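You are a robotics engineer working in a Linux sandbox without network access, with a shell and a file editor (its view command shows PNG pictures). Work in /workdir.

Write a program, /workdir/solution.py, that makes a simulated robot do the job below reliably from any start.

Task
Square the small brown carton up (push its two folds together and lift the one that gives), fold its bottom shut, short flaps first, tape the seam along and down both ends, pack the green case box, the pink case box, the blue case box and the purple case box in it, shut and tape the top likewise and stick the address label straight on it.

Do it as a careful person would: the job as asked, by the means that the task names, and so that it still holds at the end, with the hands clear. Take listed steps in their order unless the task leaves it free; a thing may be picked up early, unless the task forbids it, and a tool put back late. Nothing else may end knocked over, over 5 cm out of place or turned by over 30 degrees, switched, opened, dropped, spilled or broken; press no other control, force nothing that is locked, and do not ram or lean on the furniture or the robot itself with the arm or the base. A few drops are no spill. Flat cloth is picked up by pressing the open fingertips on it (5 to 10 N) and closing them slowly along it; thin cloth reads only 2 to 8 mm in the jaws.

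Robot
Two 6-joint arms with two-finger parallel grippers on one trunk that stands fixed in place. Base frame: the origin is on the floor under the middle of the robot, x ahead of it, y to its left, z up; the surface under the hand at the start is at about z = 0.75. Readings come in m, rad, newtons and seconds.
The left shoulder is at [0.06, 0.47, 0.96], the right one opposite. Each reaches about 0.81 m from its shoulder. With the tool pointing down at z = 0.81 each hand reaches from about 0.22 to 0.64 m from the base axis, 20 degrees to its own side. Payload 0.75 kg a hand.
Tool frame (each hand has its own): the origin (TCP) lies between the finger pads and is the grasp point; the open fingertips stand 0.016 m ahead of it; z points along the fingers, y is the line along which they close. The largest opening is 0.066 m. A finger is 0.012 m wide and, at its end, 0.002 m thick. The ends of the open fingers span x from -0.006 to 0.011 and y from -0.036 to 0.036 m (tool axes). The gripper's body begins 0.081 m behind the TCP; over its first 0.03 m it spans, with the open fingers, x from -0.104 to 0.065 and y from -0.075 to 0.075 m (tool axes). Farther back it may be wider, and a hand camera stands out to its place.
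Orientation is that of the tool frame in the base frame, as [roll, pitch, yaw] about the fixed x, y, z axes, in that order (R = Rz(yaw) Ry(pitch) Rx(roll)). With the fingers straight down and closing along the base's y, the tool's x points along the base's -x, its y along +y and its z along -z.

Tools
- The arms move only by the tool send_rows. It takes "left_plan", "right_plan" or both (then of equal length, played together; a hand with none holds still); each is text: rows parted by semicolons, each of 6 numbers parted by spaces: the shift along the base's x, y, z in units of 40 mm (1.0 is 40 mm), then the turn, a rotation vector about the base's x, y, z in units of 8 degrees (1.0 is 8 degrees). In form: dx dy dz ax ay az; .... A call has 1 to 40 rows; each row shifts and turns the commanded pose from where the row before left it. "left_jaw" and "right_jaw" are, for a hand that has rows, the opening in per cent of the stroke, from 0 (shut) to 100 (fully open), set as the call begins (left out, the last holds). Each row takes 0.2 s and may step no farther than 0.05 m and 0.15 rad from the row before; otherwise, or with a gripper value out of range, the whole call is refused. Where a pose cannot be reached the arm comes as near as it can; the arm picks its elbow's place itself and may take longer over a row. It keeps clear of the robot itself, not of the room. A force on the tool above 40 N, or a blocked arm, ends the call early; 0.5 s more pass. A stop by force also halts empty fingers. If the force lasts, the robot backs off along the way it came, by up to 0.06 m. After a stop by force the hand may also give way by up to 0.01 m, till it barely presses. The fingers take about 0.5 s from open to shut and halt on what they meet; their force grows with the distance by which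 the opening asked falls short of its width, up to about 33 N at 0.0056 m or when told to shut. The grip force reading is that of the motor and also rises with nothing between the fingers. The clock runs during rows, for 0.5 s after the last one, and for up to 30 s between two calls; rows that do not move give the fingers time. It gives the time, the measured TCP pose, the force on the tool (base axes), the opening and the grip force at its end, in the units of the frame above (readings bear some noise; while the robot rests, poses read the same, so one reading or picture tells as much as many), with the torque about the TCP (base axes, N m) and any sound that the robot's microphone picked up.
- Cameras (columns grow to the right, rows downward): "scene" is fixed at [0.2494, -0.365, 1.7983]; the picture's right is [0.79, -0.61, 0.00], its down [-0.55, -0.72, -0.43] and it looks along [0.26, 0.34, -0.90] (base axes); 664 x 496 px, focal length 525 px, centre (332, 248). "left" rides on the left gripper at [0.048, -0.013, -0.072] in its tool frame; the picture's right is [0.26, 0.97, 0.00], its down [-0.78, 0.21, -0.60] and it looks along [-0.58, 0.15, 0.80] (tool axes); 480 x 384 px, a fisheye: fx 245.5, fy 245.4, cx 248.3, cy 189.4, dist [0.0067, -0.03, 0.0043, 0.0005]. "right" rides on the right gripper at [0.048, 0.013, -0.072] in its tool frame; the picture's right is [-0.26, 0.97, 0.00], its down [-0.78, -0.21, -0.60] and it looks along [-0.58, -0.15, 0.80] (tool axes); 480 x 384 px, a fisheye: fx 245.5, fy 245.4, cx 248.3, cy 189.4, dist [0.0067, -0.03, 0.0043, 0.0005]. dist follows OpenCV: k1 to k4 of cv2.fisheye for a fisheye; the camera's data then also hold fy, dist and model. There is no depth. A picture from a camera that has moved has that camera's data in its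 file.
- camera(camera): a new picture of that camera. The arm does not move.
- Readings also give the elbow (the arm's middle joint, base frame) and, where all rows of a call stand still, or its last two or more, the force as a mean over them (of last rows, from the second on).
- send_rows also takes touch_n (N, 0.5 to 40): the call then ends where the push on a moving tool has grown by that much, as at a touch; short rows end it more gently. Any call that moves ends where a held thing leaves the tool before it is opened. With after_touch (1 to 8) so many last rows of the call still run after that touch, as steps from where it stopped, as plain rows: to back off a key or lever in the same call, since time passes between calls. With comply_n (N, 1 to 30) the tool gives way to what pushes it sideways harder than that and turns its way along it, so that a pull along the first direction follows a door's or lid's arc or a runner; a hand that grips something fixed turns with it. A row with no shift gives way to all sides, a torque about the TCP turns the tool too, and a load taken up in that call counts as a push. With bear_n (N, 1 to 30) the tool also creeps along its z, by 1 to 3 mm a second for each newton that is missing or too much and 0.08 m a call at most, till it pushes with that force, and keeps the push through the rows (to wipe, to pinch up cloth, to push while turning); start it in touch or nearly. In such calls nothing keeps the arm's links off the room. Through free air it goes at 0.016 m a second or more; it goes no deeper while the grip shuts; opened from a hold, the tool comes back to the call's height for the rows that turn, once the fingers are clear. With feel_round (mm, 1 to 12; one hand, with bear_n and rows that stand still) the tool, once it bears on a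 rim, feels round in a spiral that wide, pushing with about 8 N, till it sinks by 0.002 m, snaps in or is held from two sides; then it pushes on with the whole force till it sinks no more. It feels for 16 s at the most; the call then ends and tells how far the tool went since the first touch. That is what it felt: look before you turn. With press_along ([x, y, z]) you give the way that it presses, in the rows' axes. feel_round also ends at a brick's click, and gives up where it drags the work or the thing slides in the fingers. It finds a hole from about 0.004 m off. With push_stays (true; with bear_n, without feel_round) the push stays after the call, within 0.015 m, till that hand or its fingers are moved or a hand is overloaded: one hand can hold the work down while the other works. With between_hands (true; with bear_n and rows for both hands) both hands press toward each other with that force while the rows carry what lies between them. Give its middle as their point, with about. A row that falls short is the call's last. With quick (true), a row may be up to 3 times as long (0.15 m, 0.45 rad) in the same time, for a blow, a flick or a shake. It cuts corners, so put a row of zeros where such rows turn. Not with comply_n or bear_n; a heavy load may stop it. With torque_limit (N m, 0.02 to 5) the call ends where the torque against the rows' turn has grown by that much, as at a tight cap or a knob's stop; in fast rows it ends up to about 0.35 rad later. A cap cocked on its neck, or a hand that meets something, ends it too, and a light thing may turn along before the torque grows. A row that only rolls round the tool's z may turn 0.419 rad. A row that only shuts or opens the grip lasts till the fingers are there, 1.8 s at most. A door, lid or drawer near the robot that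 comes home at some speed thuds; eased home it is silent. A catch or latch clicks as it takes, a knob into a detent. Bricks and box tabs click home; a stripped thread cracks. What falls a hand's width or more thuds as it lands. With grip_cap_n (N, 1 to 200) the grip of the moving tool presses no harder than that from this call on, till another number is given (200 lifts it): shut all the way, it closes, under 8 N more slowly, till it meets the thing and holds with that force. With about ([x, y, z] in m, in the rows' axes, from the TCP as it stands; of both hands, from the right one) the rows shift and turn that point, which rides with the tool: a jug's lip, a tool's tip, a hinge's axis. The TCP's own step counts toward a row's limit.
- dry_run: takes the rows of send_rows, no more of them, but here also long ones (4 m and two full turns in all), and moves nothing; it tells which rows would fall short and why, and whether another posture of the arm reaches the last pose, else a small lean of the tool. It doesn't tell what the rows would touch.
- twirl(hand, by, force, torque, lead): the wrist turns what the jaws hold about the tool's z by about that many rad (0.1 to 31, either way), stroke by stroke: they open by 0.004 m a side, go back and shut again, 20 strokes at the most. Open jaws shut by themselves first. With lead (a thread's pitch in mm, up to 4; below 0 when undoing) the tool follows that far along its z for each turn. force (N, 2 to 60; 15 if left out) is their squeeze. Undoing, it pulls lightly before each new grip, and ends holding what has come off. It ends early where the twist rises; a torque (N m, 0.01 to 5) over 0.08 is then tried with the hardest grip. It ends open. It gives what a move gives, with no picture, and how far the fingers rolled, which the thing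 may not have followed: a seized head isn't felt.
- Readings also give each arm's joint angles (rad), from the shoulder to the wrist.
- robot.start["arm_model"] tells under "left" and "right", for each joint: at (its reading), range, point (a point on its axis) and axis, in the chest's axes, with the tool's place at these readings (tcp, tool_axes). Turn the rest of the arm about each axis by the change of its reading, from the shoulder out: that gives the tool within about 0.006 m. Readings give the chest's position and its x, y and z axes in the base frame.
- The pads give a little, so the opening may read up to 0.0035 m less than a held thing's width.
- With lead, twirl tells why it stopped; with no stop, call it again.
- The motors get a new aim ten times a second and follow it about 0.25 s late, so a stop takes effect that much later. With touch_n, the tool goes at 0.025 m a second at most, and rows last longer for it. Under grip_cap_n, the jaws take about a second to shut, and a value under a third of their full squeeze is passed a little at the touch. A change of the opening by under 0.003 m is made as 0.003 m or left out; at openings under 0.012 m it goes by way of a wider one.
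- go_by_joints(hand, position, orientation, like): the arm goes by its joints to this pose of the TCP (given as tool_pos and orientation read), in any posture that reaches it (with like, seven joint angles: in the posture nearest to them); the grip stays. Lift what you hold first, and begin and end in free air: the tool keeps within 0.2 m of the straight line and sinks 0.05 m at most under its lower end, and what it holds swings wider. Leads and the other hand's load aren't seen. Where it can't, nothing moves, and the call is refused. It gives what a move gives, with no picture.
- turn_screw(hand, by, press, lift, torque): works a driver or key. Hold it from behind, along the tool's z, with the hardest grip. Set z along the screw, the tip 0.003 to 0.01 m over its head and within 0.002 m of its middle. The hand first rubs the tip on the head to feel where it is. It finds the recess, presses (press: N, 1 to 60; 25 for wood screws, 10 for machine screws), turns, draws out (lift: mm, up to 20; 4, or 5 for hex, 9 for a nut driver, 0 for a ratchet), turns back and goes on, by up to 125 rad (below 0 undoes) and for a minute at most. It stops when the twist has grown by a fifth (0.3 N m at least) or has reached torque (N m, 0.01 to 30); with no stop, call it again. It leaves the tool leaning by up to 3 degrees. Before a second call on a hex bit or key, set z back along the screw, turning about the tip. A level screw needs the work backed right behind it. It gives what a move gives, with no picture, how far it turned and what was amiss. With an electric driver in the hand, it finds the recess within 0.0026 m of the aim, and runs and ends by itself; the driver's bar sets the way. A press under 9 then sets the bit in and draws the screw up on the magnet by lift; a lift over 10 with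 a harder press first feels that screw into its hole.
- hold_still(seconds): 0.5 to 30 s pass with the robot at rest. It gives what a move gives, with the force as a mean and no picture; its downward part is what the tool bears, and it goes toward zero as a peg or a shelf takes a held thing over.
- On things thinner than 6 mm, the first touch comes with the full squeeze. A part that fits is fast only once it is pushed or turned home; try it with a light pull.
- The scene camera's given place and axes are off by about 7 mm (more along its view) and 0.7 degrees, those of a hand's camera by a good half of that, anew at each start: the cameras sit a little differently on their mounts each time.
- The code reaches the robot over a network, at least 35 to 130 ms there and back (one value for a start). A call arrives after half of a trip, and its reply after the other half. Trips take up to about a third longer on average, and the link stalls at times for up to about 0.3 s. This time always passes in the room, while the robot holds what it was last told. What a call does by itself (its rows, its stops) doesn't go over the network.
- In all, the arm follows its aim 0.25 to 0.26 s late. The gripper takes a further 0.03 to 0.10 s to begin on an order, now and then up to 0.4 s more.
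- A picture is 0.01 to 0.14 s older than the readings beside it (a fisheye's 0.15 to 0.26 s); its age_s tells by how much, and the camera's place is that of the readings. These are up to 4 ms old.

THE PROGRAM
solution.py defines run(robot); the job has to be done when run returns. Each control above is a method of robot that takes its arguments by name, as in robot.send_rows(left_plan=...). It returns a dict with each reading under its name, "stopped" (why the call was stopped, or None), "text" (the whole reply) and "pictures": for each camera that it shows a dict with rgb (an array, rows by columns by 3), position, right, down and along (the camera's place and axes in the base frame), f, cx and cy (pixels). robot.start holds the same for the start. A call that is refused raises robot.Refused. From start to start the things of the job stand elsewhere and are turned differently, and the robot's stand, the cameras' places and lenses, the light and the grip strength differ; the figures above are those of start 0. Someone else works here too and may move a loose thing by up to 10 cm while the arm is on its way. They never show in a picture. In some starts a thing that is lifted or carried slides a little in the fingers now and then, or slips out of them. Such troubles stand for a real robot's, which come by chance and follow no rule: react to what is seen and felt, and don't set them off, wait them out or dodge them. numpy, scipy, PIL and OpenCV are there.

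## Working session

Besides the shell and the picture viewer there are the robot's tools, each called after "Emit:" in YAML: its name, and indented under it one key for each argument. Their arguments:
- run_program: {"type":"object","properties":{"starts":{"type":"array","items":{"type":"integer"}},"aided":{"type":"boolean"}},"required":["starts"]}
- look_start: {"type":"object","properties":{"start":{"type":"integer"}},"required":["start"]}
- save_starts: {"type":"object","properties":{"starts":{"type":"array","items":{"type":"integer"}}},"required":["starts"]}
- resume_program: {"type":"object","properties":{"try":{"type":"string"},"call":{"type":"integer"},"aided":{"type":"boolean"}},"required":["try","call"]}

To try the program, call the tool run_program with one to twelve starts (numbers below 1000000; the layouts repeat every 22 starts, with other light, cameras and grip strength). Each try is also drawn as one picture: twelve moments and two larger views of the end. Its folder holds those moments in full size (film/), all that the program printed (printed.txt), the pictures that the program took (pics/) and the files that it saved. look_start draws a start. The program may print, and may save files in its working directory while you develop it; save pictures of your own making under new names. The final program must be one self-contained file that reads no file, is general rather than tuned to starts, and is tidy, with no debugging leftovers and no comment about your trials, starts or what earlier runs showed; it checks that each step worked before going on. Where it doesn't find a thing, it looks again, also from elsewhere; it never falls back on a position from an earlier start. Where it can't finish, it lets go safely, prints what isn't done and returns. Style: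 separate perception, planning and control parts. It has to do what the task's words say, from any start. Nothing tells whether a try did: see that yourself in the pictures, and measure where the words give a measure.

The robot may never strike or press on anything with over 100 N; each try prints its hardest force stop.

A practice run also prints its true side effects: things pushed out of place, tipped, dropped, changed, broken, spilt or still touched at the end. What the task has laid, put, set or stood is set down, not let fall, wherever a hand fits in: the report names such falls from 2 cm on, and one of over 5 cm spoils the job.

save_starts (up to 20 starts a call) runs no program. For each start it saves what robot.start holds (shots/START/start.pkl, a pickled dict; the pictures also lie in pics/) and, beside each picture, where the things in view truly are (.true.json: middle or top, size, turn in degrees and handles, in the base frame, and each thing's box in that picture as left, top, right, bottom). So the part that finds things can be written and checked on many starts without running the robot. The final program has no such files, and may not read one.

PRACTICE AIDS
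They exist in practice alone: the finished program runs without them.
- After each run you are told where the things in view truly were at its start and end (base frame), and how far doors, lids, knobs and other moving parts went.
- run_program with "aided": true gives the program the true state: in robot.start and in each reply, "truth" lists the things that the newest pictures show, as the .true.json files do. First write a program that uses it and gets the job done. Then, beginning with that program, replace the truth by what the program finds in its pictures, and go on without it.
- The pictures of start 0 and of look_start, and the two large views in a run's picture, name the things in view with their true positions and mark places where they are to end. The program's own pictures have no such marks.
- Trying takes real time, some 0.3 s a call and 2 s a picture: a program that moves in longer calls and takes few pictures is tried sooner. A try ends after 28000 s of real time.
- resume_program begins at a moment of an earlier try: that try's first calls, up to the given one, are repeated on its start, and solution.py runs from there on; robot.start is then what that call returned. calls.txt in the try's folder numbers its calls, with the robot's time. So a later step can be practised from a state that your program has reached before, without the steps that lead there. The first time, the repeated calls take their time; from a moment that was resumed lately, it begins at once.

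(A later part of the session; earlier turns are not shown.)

View /workdir/view/a.png

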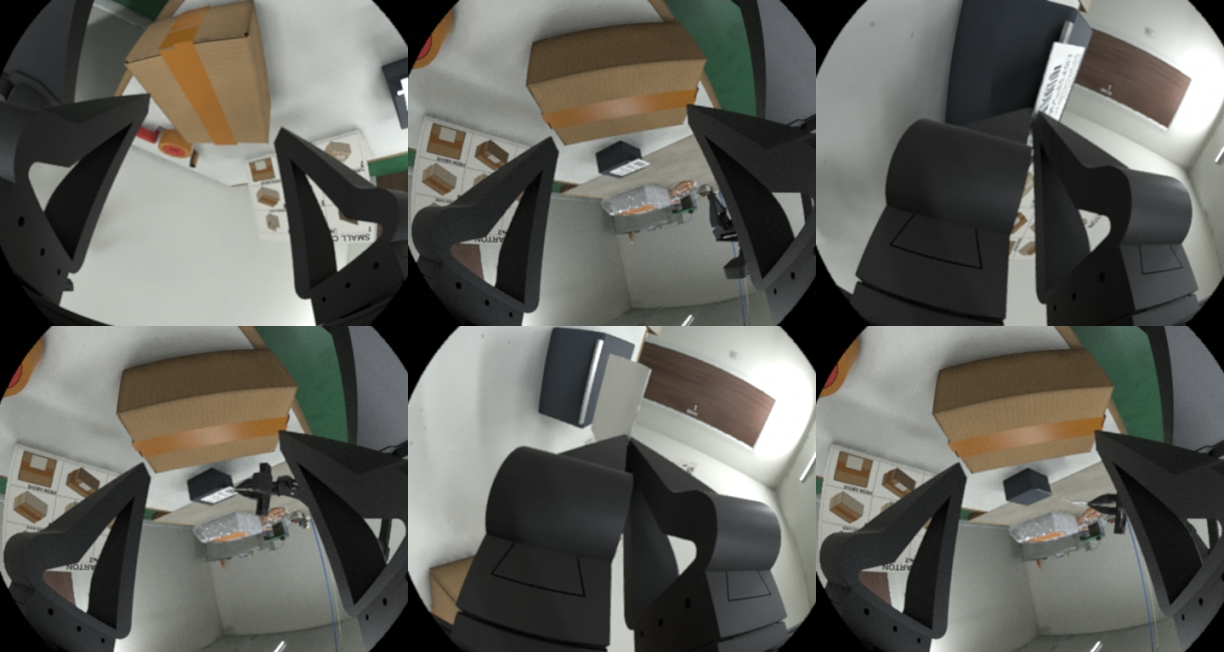

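```bash
cd /workdir && wc -l final/* && cat build.py
```

```text
   150 final/a_geometry.py
   360 final/b_vision.py
   277 final/c_things.py
   212 final/d_planning.py
   251 final/e_control.py
    91 final/f_looking.py
   260 final/g_boxes.py
   242 final/h_erecting.py
   123 final/i_folding.py
   153 final/j_taping.py
    42 final/k_label.py
    48 final/y_job.py
  2209 total
#!/usr/bin/env python3
"""build.py [final] | [from=RUNNO:step] [until=step] [trace=a,b] [truths=1] [looks=1] [extra=file]"""
import sys,glob,pickle,re
src=''.join(open(f).read() for f in sorted(glob.glob('/workdir/final/[a-y]_*.py')))
if sys.argv[1:]!=['final']:
    D=dict(a.split('=') for a in sys.argv[1:])
    for k in D:
        if D[k].isdigit(): D[k]=int(D[k])
    if 'trace' in D: D['trace']=D['trace'].split(',')
    if 'from' in D:
        no,step=D.pop('from').split(':'); d=glob.glob('/workdir/runs/%s*'%(no if '_' in no else no.zfill(3)))
        d=[x for x in d if x.endswith(no)] if '_' in no else d; assert len(d)==1,d
        D['resume']=d[0]+'/ck_%s.pkl'%step
        print('resume',d[0].split('/')[-1],re.search(r'== %s #(\d+)'%step.replace('_',' '),open(d[0]+'/printed.txt').read()).group(1))
    src+='\nDEV=%r\n'%D+open('/workdir/tools/dev.py').read()
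    if 'extra' in D: src+=open(D['extra']).read()
open('/workdir/solution.py','w').write(src)
```

```bash
cd /workdir && cat final/a_geometry.py final/k_label.py final/y_job.py
```

```text
"""Squares up a flat carton, tapes its bottom, packs four boxes, tapes its top and labels it.

Parts: geometry and the arm's model; perception (edge models fitted to pictures);
planning (hand poses and free ways); control (moves, presses); the steps of the job.
Lengths are in metres, angles in degrees unless they are joint angles or rotation vectors.
"""
import copy
import functools
import heapq
import itertools
import math
import re

import cv2
import numpy as np
from scipy.linalg import block_diag
from scipy.spatial.distance import cdist
from scipy.spatial.transform import Rotation

# ======================================================================================
# Geometry
# ======================================================================================

X, Y, Z = np.eye(3)
TABLE = 0.75
HANDS = ('left', 'right')
SIDE = {'left': 1, 'right': -1}
OTHER = {'left': 'right', 'right': 'left'}


class Trouble(Exception):
    """A step could not be done."""


def sin(a):
    return math.sin(math.radians(a))


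def cos(a):
    return math.cos(math.radians(a))


def norm(v):
    return float(np.linalg.norm(v))


def unit(v):
    return np.asarray(v, float) / norm(v)


def level(v):
    return unit([v[0], v[1], 0.0])


def heading(v):
    return math.degrees(math.atan2(v[1], v[0]))


def wrap(a, period=360.0):
    return (a + period / 2) % period - period / 2


def rx(a):
    return np.array([[1, 0, 0], [0, cos(a), -sin(a)], [0, sin(a), cos(a)]])


def ry(a):
    return np.array([[cos(a), 0, sin(a)], [0, 1, 0], [-sin(a), 0, cos(a)]])


def rz(a):
    return np.array([[cos(a), -sin(a), 0], [sin(a), cos(a), 0], [0, 0, 1]])


def turn(vector):
    return cv2.Rodrigues(np.asarray(vector, float))[0]


def rotvec(R):
    return Rotation.from_matrix(R).as_rotvec()


def frame(z, y):
    """Axes with the given z, and y as near to the given one as can be."""
    z = unit(z)
    y = unit(y - z * np.dot(y, z))
    return np.column_stack([np.cross(y, z), y, z])


# ---- The arms: six joints each, the last three meeting in the wrist ---------------------

UPPER_ARM = np.array([0.06, 0.0, 0.30])
FOREARM = 0.30
WRIST_TO_TCP = 0.20
LINK_TO_TOOL = np.array([[0, 0, 1], [0, 1, 0], [-1, 0, 0.0]])
JOINT_MIN = np.array([-3.054, -1.815, 0.035, -3.054, -1.832, -3.054])
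JOINT_MAX = np.array([3.054, 1.221, 3.106, 3.054, 2.199, 3.054])


def shoulder(hand):
    return np.array([0.06, 0.47 * SIDE[hand], 0.96])


def chain(hand, q):
    """The tool's pose, and a point on each joint's axis with that axis."""
    way = -SIDE[hand]
    a = np.degrees(q)
    R1 = rz(way * a[0])
    elbow = shoulder(hand) + R1 @ ry(a[1]) @ UPPER_ARM
    R3 = R1 @ ry(a[1] + a[2] - 90)
    wrist = elbow + R3[:, 0] * FOREARM
    R4 = R3 @ rx(way * a[3])
    R6 = R4 @ ry(a[4]) @ rx(way * a[5])
    points = np.array([shoulder(hand), shoulder(hand), elbow, wrist, wrist, wrist])
    axes = np.array([way * Z, R1[:, 1], R1[:, 1], way * R3[:, 0], R4[:, 1], way * R6[:, 0]])
    return (wrist + R6[:, 0] * WRIST_TO_TCP, R6 @ LINK_TO_TOOL), points, axes


def fk(hand, q):
    return chain(hand, q)[0]


def stretch(hand, pose):
    """How far the wrist is from the shoulder."""
    return norm(pose[0] - WRIST_TO_TCP * pose[1][:, 2] - shoulder(hand))


def ik(hand, pose):
    """All joint angles within range that give the pose, elbow up."""
    p, R = pose
    way = -SIDE[hand]
    w = p - WRIST_TO_TCP * R[:, 2] - shoulder(hand)
    out, far, upper = math.hypot(w[0], w[1]), norm(w), norm(UPPER_ARM)
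    if not 0.05 < far < upper + FOREARM:
        return []
    rise = math.atan2(w[2], out) + math.acos((upper ** 2 + far ** 2 - FOREARM ** 2) / (2 * upper * far))
    q2 = math.pi / 2 - rise - math.atan2(UPPER_ARM[0], UPPER_ARM[2])
    dip = math.atan2(upper * math.sin(rise) - w[2], out - upper * math.cos(rise))
    M = (rz(heading(w)) @ ry(math.degrees(dip))).T @ R @ LINK_TO_TOOL.T
    found = []
    for g in (1, -1):
        q = np.array([way * math.radians(heading(w)), q2, dip + math.pi / 2 - q2,
                      way * math.atan2(g * M[1, 0], -g * M[2, 0]),
                      g * math.acos(np.clip(M[0, 0], -1, 1)),
                      way * math.atan2(g * M[0, 1], g * M[0, 2])])
        if (q >= JOINT_MIN).all() and (q <= JOINT_MAX).all():
            found.append(q)
    return found


# ======================================================================================
# The steps: the address label
# ======================================================================================

LABEL_BALLS = np.array([[x, y, -0.005, 0.022] for x in (-0.035, 0, 0.035) for y in (-0.018, 0.018)])
PINCH_DEPTH = 0.013


def label_grip(pitch, roll, skew):
    """The tool's pose in the label's frame: one finger over and one under the end that overhangs the feeder."""
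    return with_tip((PINCH_DEPTH - LABEL[0] / 2, 0, 0), pointing(rz(skew) @ X, pitch, roll))


class Labelling(Skill):
    """Peels the label off its feeder with the left hand and sticks it on the carton."""

    def _to_label(self, *grip):
        place, axes = compose(rigid_pose(self.world['feeder']), (LABEL_ON_FEEDER, np.eye(3)))
        pinch = compose((place, axes), label_grip(*grip))
        return [backed(pinch, 0.07), backed(pinch, 0.03), pinch,
                *[shifted(pinch, axes @ [-back, 0, up]) for back, up in ((0.01, 0.012), (0.05, 0.04), (0.10, 0.085))]]

    def take(self):
        body, arm = self.body, self.arms['left']
        options = [(abs(pitch - 22) / 15 + abs(skew) / 30, pitch, roll, skew)
                   for pitch in (16, 22, 28) for roll in (90, -90) for skew in range(-60, 31, 15)]
        grip = body.approach('left', self._to_label, options, 0.03, without=['feeder'])
        self.scout.sees('feeder', LYING_DOUBT / 2, 'left', 'scene')
        poses = self._to_label(*grip)
        body.move(left=poses[1])
        body.settle('left')
        body.move(0.03, left=poses[2])
        body.settle('left')
        body.move(jaws={'left': 0}, grip=200, rest=0.8)
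        arm.load = Load('label', inverse(label_grip(*grip)), LABEL_BALLS, 0)
        for pose in poses[3:]:
            body.move(0.03, left=pose)

    def stick(self):
        pass


# ======================================================================================
# The job
# ======================================================================================

class Job:
    def __init__(self, robot):
        self.world = World()
        self.body = Body(robot, self.world)
        self.scout = Scout(self.body)
        self.boxes, self.erecting, self.folding, self.taping, self.labelling = [
            kind(self.body, self.scout) for kind in (Boxes, Erecting, Folding, Taping, Labelling)]

    def steps(self):
        boxes, erecting, folding, taping = self.boxes, self.erecting, self.folding, self.taping
        slots = ((-1, -1), (-1, 1), (1, -1), (1, 1))

        def closing(end):
            return [(end + ' middle', lambda: erecting.slide(FOLDING_STATION)),
                    (end + ' short', lambda: folding.short_flaps(137 if end == 'b' else 124)),
                    (end + ' fork', folding.bend_near_flap),
                    (end + ' long', folding.long_flaps),
                    (end + ' slide', lambda: erecting.slide(TAPING_STATION)),
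                    (end + ' gun', taping.take_gun),
                    (end + ' tape', taping.tape),
                    (end + ' back', taping.put_gun)]

        return [('survey', self.scout.survey),
                ('clear', lambda: boxes.clear_away(0.56)),
                ('flat', erecting.place_flat),
                ('fetch', lambda: boxes.clear_away(1)),
                ('square', erecting.square),
                ('stand', erecting.stand_up),
                *closing('b'),
                ('b return', lambda: erecting.slide(PACKING_STATION)),
                ('flip', erecting.turn_over),
                *[(colour, functools.partial(boxes.pack, colour, slot)) for colour, slot in zip(COLOURS, slots)],
                *closing('t'),
                ('peel', self.labelling.take),
                ('label', self.labelling.stick)]

    def do(self, name, step):
        step()


def run(robot):
    job = Job(robot)
    for name, step in job.steps():
        job.do(name, step)
```

```bash
cd /workdir && cat final/b_vision.py
```

```text
# ======================================================================================
# Perception: pictures, and edge models fitted to them
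# ======================================================================================

# Hues as (log red/green, log blue/green) under white light.
HUES = {'card': (0.20, -0.275), 'tape': (0.40, -0.80), 'red': (0.95, -0.06), 'green': (-0.65, -0.39),
        'pink': (0.37, 0.21), 'blue': (-0.36, 0.64), 'purple': (0.40, 0.73)}


def ramp(x, low, high):
    return np.clip((x - low) / (high - low), 0, 1)


class View:
    """A picture with its lens and the camera's pose; `fix` (a turn and a shift) corrects that pose."""

    def __init__(self, picture, pose, white=None):
        self.rgb = np.asarray(picture['rgb'])
        self.given, self.fix = pose, np.zeros(6)
        self.focal = np.array([picture['f'], picture.get('fy', picture['f'])])
        self.middle = np.array([picture['cx'], picture['cy']]) - 0.5
        self.lens = np.array(picture['dist'], float) if picture.get('model') == 'fisheye' else None
        self.colour = cv2.GaussianBlur(self.rgb.astype(np.float32), (0, 0), 0.7) + 4
        self.white, bright = self._white(white)
        self.hue = np.log(self.colour[..., ::2] / self.colour[..., 1:2]) - self.white
        self.light = self.colour.mean(2) / bright
        self.maps = {}

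    def _white(self, white):
        """The hue of white (found among the lightest pixels unless it is given), and its brightness."""
        c = self.colour[::4, ::4].reshape(-1, 3)
        c = c[c.max(1) < 257]
        hue, dimmest = np.log(c[:, ::2] / c[:, 1:2]), c.min(1)
        if white is None:
            white = np.median(hue[dimmest >= np.percentile(dimmest, 94)], 0)
        grey = (np.linalg.norm(hue - white, axis=1) < 0.1) & (dimmest > 0.5 * np.percentile(dimmest, 97))
        return white, np.percentile(c[grey].mean(1), 75) if grey.sum() > 50 else 190.0

    def like(self, stuff):
        """For each pixel, from 0 to 1, how much it looks like that stuff."""
        if stuff not in self.maps:
            grey = 1 - ramp(np.linalg.norm(self.hue, axis=2), 0.16, 0.28)
            if stuff == 'dark':
                m = np.maximum(grey * (1 - ramp(self.light, 0.38, 0.50)), 1 - ramp(self.light, 0.10, 0.16))
            elif stuff == 'slate':
                m = grey * (1 - ramp(self.light, 0.55, 0.72))
            elif stuff == 'white':
                m = grey * ramp(self.light, 0.60, 0.85)
            else:
                size = norm(HUES[stuff])
                a, b = unit(HUES[stuff])
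                along = self.hue[..., 0] * a + self.hue[..., 1] * b
                across = np.abs(self.hue[..., 0] * b - self.hue[..., 1] * a) / np.maximum(along, 0.1)
                least = 0.62 if stuff == 'tape' else 0.45
                m = (ramp(along / size, least, least + 0.25) * (1 - ramp(across, 0.26, 0.42))
                     * ramp(self.light, 0.10, 0.18))
            self.maps[stuff] = m.astype(np.float32)
        return self.maps[stuff]

    def discount(self, mask):
        """Takes those pixels as telling nothing about card."""
        self.maps.update(card=self.like('card') * (1 - mask) + mask / 2, dark=np.maximum(self.like('dark'), mask))

    def pose(self, fix=None):
        fix = self.fix if fix is None else fix
        return self.given[0] + fix[3:], turn(fix[:3]) @ self.given[1]

    def _bend(self, angle):
        k, a2 = self.lens, angle * angle
        return 1 + a2 * (k[0] + a2 * (k[1] + a2 * (k[2] + a2 * k[3])))

    def project(self, points, fix=None):
        place, axes = self.pose(fix)
        P = (np.asarray(points, float) - place) @ axes
        if self.lens is None:
            return P[..., :2] / np.maximum(P[..., 2:], 1e-6) * self.focal + self.middle
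        r = np.maximum(np.hypot(P[..., 0], P[..., 1]), 1e-9)
        angle = np.minimum(np.arctan2(r, P[..., 2]), 1.7)
        return P[..., :2] * (angle * self._bend(angle) / r)[..., None] * self.focal + self.middle

    def rays(self, pixels, fix=None):
        m = (np.asarray(pixels, float) - self.middle) / self.focal
        r = np.maximum(np.hypot(m[..., 0], m[..., 1]), 1e-9)
        angle = np.arctan(r) if self.lens is None else r
        if self.lens is not None:
            for _ in range(8):
                angle = np.minimum(r / self._bend(angle), 1.7)
        d = np.concatenate([m * (np.sin(angle) / r)[..., None], np.cos(angle)[..., None]], -1)
        return d @ self.pose(fix)[1].T

    def on_level(self, pixels, height):
        place, d = self.pose()[0], self.rays(pixels)
        return place + d * ((height - place[2]) / np.minimum(d[..., 2], -1e-3))[..., None]

    def shows(self, pixels, margin=4):
        rows, columns = self.light.shape
        inside = ((pixels > margin) & (pixels < [columns - 1 - margin, rows - 1 - margin])).all(-1)
        if self.lens is None:
            return inside
        return inside & (np.linalg.norm(pixels - self.middle, axis=-1) < 0.98 * self.focal[0])

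    @staticmethod
    def read(image, pixels):
        """The image's values at the pixels, between them where need be."""
        flat = np.asarray(pixels, np.float32).reshape(-1, 2)
        grid = np.resize(flat, (len(flat) // 1024 + 1, 1024, 2))
        values = cv2.remap(image, grid, None, cv2.INTER_LINEAR).reshape((-1,) + image.shape[2:])
        return values[:len(flat)].reshape(np.shape(pixels)[:-1] + image.shape[2:])


class Shape:
    """Flat panels, each a corner and two sides at right angles, with its stuff and thickness."""

    def __init__(self, panels, stuff, thick):
        self.panels, self.stuff, self.thick = np.asarray(panels, float), list(stuff), np.asarray(thick, float)
        normals = np.cross(self.panels[:, 1], self.panels[:, 2])
        self.normals = normals / np.linalg.norm(normals, axis=1, keepdims=True)

    @classmethod
    def joined(cls, shapes):
        return cls(np.concatenate([s.panels for s in shapes]), sum((s.stuff for s in shapes), []),
                   np.concatenate([s.thick for s in shapes]))

    @classmethod
    def block(cls, middle, size, stuff='', axes=np.eye(3)):
        sides = axes.T * np.array(size)[:, None]
        corner = np.array(middle) - sides.sum(0) / 2
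        return cls([(corner + sides[k] * end, sides[k - 1], sides[k - 2]) for k in range(3) for end in (0, 1)],
                   [stuff] * 6, [0] * 6)

    @classmethod
    def drum(cls, middle, radius, height, stuff, sides=14):
        """A cylinder about z, as a prism whose ends are each a fan of strips."""
        panels, half, radius = [], math.pi / sides * radius, radius * 0.993
        for k in range(sides):
            out, round_ = rz(360 * k / sides)[:, :2].T
            corner = np.array(middle) + out * radius - round_ * half - Z * height / 2
            panels.append((corner, 2 * half * round_, height * Z))
            if k < sides / 2:
                panels += [(corner + end * height * Z, 2 * half * round_, -2 * radius * out) for end in (0, 1)]
        return cls(panels, [stuff] * len(panels), [0] * len(panels))

    def placed(self, place, axes):
        panels = self.panels @ axes.T
        panels[:, 0] += place
        return Shape(panels, self.stuff, self.thick)

    def points(self, panel, where):
        p = self.panels[panel]
        return p[:, 0] + p[:, 1] * where[:, :1] + p[:, 2] * where[:, 1:]

    def cast(self, origin, rays):
        """For each ray the distance to the first panel that it meets, and which that is (-1: none)."""
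        corner = self.panels[:, 0] - origin
        slope = rays @ self.normals.T
        far = (corner * self.normals).sum(1) / np.where(np.abs(slope) < 1e-9, 1e-9, slope)
        hit = far > 0
        for side in (self.panels[:, 1], self.panels[:, 2]):
            share = (far * (rays @ side.T) - (corner * side).sum(1)) / (side * side).sum(1)
            hit &= (share >= 0) & (share <= 1)
        far = np.where(hit, far, np.inf)
        return far.min(1), np.where(hit.any(1), far.argmin(1), -1)

    def distance(self, points):
        """How far each point is from the nearest panel."""
        corner, square = self.panels[:, 0], 0.0
        for side in (self.panels[:, 1], self.panels[:, 2]):
            length = np.linalg.norm(side, axis=1)
            along = (points @ side.T - (corner * side).sum(1)) / length
            square = square + (along - np.clip(along, 0, length)) ** 2
        square = square + (points @ self.normals.T - (corner * self.normals).sum(1)) ** 2
        return (np.sqrt(square) - self.thick / 2).min(-1)

    def rims(self, spacing):
        """Points along the panels' edges: panel, place on it, and the edge's direction there."""
        lengths = np.linalg.norm(self.panels[:, 1:], axis=2).ravel()
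        counts = np.maximum(1, np.round(lengths / spacing)).astype(int)
        side = np.repeat(np.arange(len(counts)), counts)
        share = (np.arange(len(side)) - np.repeat(np.cumsum(counts) - counts, counts) + 0.5) / counts[side]
        side, share, end = np.tile(side, 2), np.tile(share, 2), np.repeat([0.0, 1.0], len(side))
        where = np.where(side[:, None] % 2, np.column_stack([end, share]), np.column_stack([share, end]))
        return side // 2, where, self.panels[side // 2, 1 + side % 2] / lengths[side, None]


class Edges:
    """The edges of a shape that a view should show, with the stuff on either side of them."""

    def __init__(self, view, shape, fix, spacing=0.008):
        place = view.pose(fix)[0]
        panel, where, along = shape.rims(spacing)
        points = shape.points(panel, where)
        far = np.linalg.norm(points - place, axis=1)
        keep = np.flatnonzero(view.shows(view.project(points, fix)))
        keep = keep[shape.cast(place, (points[keep] - place) / far[keep, None])[0] > far[keep] - 0.002]
        keep = keep[np.unique(np.round(points[keep] * 2000), axis=0, return_index=True)[1]]
        panel, where, points = panel[keep], where[keep], points[keep]
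        pixels = view.project(points, fix)
        tangent = view.project(points + 0.001 * along[keep], fix) - pixels
        across = tangent[:, ::-1] * [1, -1] / np.maximum(np.linalg.norm(tangent, axis=1, keepdims=True), 1e-9)
        rays = [view.rays(pixels + s * across, fix) for s in (-0.7, 0.7)]
        (far_a, a), (far_b, b) = [shape.cast(place, r) for r in rays]
        stuff = np.array(shape.stuff + [''])
        bent = np.abs((shape.normals[a] * shape.normals[b]).sum(1)) < 0.85
        apart = np.abs(np.minimum(far_a, 9) - np.minimum(far_b, 9)) > 0.015
        differ = stuff[a] != stuff[b]
        broad = [stuff[shape.cast(place, view.rays(pixels + s * across, fix))[1]] == stuff[side] for s, side in ((-3, a), (3, b))]
        keep = (differ | ((a != b) & (bent | apart))) & broad[0] & broad[1]
        outward = (rays[1] - rays[0]) * ((b < 0) * 1.0 - (a < 0))[:, None]
        lift = np.sign((outward * shape.normals[panel]).sum(1)) * shape.thick[panel] / 2
        self.view, self.panel, self.where, self.across = view, panel[keep], where[keep], across[keep]
        self.lift, self.sides, self.outline = lift[keep], (stuff[a][keep], stuff[b][keep]), differ[keep]

    def points(self, shape, first=0, chosen=slice(None)):
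        """The edge points on that shape, whose panels are counted from `first` on."""
        panel = self.panel[chosen] - first
        return shape.points(panel, self.where[chosen]) + shape.normals[panel] * self.lift[chosen, None]

    def search(self, pixels, reach):
        """Across each edge: how far off the picture's edge is, how clear it is, and whether an arm hides it."""
        view, steps = self.view, np.arange(-reach - 3, reach + 4)
        spots = pixels[:, None] + steps[None, :, None] * self.across[:, None]
        colour = np.log(view.read(view.colour, spots) + 10)
        change = np.linalg.norm(colour[:, 4:-2] - colour[:, 2:-4], axis=2)
        before, after = slice(1, -5), slice(5, -1)
        agrees = np.zeros(change.shape)
        for stuff in (set(self.sides[0]) | set(self.sides[1])) - {''}:
            like = view.read(view.like(stuff), spots)
            a, b = (self.sides[0] == stuff)[:, None], (self.sides[1] == stuff)[:, None]
            step = (like[:, before] - like[:, after]) * (a * 1.0 - b)
            agrees = np.maximum(agrees, np.where(a & b, like[:, before] * like[:, after], step))
        dark = view.read(view.like('dark'), spots)
        a, b = [~np.isin(side, ('dark', 'slate'))[:, None] for side in self.sides]
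        hidden = np.maximum(dark[:, before] * a, dark[:, after] * b)
        score = agrees * (1 - hidden) * change / (change + 0.15) * np.exp(-0.4 * (steps[3:-3] / reach) ** 2)
        row, best = np.arange(len(score)), score.argmax(1)
        for _ in range(3):
            best = np.clip(best, 1, score.shape[1] - 2)
            left, peak, right = [change[row, best + k] for k in (-1, 0, 1)]
            off = best - reach + np.clip(0.5 * (right - left) / np.maximum(2 * peak - left - right, 1e-6), -0.6, 0.6)
            best = best + np.argmax([left, peak, right], 0) - 1
        return off, ramp(score.max(1), 0.12, 0.35), hidden[:, reach] > 0.5


class Fit:
    """The numbers of some models and a view's fix, fitted to the edges in that view.

    `models` maps names to (build, numbers, indices of the free numbers). The unknowns are the fix and then each
    model's free numbers; `mean` and `covariance` tell what is known of them before, and `state` starts there."""

    def __init__(self, view, models, mean, covariance, reaches, start=None):
        self.view, self.models, self.mean, self.prior = view, models, mean, np.linalg.inv(covariance)
        self.state, self.nudge = (mean if start is None else start).copy(), 0.02 * np.sqrt(np.diag(covariance))
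        ends = 6 + np.cumsum([len(free) for _, _, free in models.values()])
        self.slots = {name: np.arange(end - len(models[name][2]), end) for name, end in zip(models, ends)}
        self.covariance, self.agreed, self.shown = covariance, dict.fromkeys(models, 0), dict.fromkeys(models, 0)
        for reach in reaches:
            self._improve(reach)

    def numbers(self, name, state=None):
        _, numbers, free = self.models[name]
        numbers = np.array(numbers, float)
        numbers[free] = (self.state if state is None else state)[self.slots[name]]
        return numbers

    def match(self, name):
        """The share of the thing's outline, as far as no arm hides it, that lies on an edge in the picture."""
        return self.agreed[name] / max(1, self.shown[name])

    def _improve(self, reach):
        view, fix = self.view, self.state[:6]
        shapes = {name: build(self.numbers(name)) for name, (build, _, _) in self.models.items()}
        whole = Shape.joined(list(shapes.values()))
        edges = Edges(view, whole, fix)
        if not len(edges.panel):
            return
        points = edges.points(whole)
        pixels = view.project(points, fix)
        off, clear, hidden = edges.search(pixels, reach)
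        slope, nudges, own, first = np.zeros((len(off), len(self.state))), np.diag(self.nudge), {}, 0
        for j in range(6):
            slope[:, j] = ((view.project(points, fix + nudges[j, :6]) - pixels) * edges.across).sum(1)
        for name, shape in shapes.items():
            mine = own[name] = (edges.panel >= first) & (edges.panel < first + len(shape.panels))
            for j in self.slots[name] if mine.any() else ():
                moved = edges.points(self.models[name][0](self.numbers(name, self.state + nudges[j])), first, mine)
                slope[mine, j] = ((view.project(moved, fix) - pixels[mine]) * edges.across[mine]).sum(1)
            first += len(shape.panels)
        slope /= self.nudge
        step, left = np.zeros(len(self.state)), off
        for width in np.array([0.6, 0.4, 0.28, 0.2, 0.2]) * max(reach, 4):
            weight = clear * np.where(edges.outline, 1, 0.35) / (1 + (left / width) ** 2) ** 2 / max(1.5, width) ** 2
            self.covariance = np.linalg.inv(slope.T @ (slope * weight[:, None]) + self.prior)
            step = self.covariance @ (slope.T @ (weight * off) + self.prior @ (self.mean - self.state))
            left = off - slope @ step
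        self.state += step
        good = (np.abs(left) < 1.6) & (clear > 0.3)
        for name, mine in own.items():
            self.agreed[name] = int((good & mine & edges.outline).sum())
            self.shown[name] = int(((good | ~hidden) & mine & edges.outline).sum())


def patches(view, stuff, height, radius, count, core=None):
    """The places on a level over the work table where that stuff makes a patch, maybe round a core of another."""
    cell = 0.005
    grid = np.stack(np.broadcast_arrays(*np.ix_(np.arange(0.1, 0.9, cell), np.arange(-0.9, 0.7, cell)), height), -1)
    pixels = view.project(grid)
    usable = view.shows(pixels) & (grid[..., 0] > 0.25)

    def spread(what, share):
        return cv2.GaussianBlur(view.read(view.like(what), pixels) * usable, (0, 0), share * radius / cell)

    score = spread(stuff, 0.55) - spread(stuff, 1.3)
    score *= (spread(core, 0.2) if core else 1) * (np.abs(grid[..., 0] - 0.53) < 0.25)
    found = []
    while len(found) < count and score.max() > 0.02:
        found.append(grid.reshape(-1, 3)[score.argmax()])
        score[np.linalg.norm(grid - found[-1], axis=2) < radius] = 0
    return found


def table_rim(view):
    """The pixels of the wooden rim along the table's front, which has the card's hue."""
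    xs, ys, tried = np.arange(0.15, 0.40, 0.002), np.arange(-0.7, 0.5, 0.01), []
    for slope in np.arange(-0.04, 0.041, 0.005):
        pixels = view.project(np.stack(np.broadcast_arrays(xs[:, None] + slope * ys, ys, TABLE), -1))
        usable = view.shows(pixels) * (1 - view.read(view.like('dark'), pixels))
        share = (view.read(view.like('card'), pixels) * usable).sum(1) / np.maximum(usable.sum(1), 25)
        rise = share[4:] - share[:-4]
        outer = rise[:-25].argmax()
        inner = outer + 5 + rise[outer + 5:outer + 25].argmin()
        tried.append((rise[outer] - rise[inner], slope, xs[outer + 2], xs[inner + 2]))
    _, slope, outer, inner = max(tried)
    x, y, _ = view.on_level(np.indices(view.light.shape)[::-1].transpose(1, 2, 0), TABLE).transpose(2, 0, 1)
    return cv2.dilate(((x - slope * y > outer) & (x - slope * y < inner)).astype(np.float32), np.ones((3, 3)))


def slide_to_fit(view, shape, middle, shift, swing, step=0.008):
    """The level shift and the turn about `middle` that lay the shape's outline best on the picture."""
    edges, stuff = Edges(view, shape, view.fix, 0.014), shape.stuff[0]
    way = ((edges.sides[0] == stuff) & (edges.sides[1] == '')) * 1.0 - ((edges.sides[1] == stuff) & (edges.sides[0] == ''))
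    if np.count_nonzero(way) < 6:
        return np.zeros(3)
    points = edges.points(shape)[way != 0]
    blur = 0.6 * step * view.focal[0] / norm(middle - view.pose()[0])
    image = cv2.GaussianBlur(view.like(stuff), (0, 0), blur)
    pixels, far = view.project(points), np.linalg.norm(points - view.pose()[0], axis=1, keepdims=True)
    out = (view.rays(pixels + 1.2 * blur * (edges.across * way[:, None])[way != 0]) - view.rays(pixels)) * far
    line = np.arange(-round(shift / step), round(shift / step) + 1) * step
    shifts = np.array([(a, b, 0) for a in line for b in line if math.hypot(a, b) <= shift + step / 2])
    turns = round(math.radians(swing) * np.linalg.norm((points - middle)[:, :2], axis=1).max() / step / 1.4)
    best, result = -1.0, np.zeros(3)
    for angle in np.arange(-turns, turns + 1) * swing / max(turns, 1):
        inner, outer = [view.read(image, view.project(middle + (points - middle + s * out) @ rz(angle).T + shifts[:, None]))
                        for s in (-1, 1)]
        score = (inner - outer).mean(1) - 0.15 * np.linalg.norm(shifts, axis=1)
        if score.max() > best:
            best, result = score.max(), np.array([*shifts[score.argmax()][:2], angle])
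    return result
```

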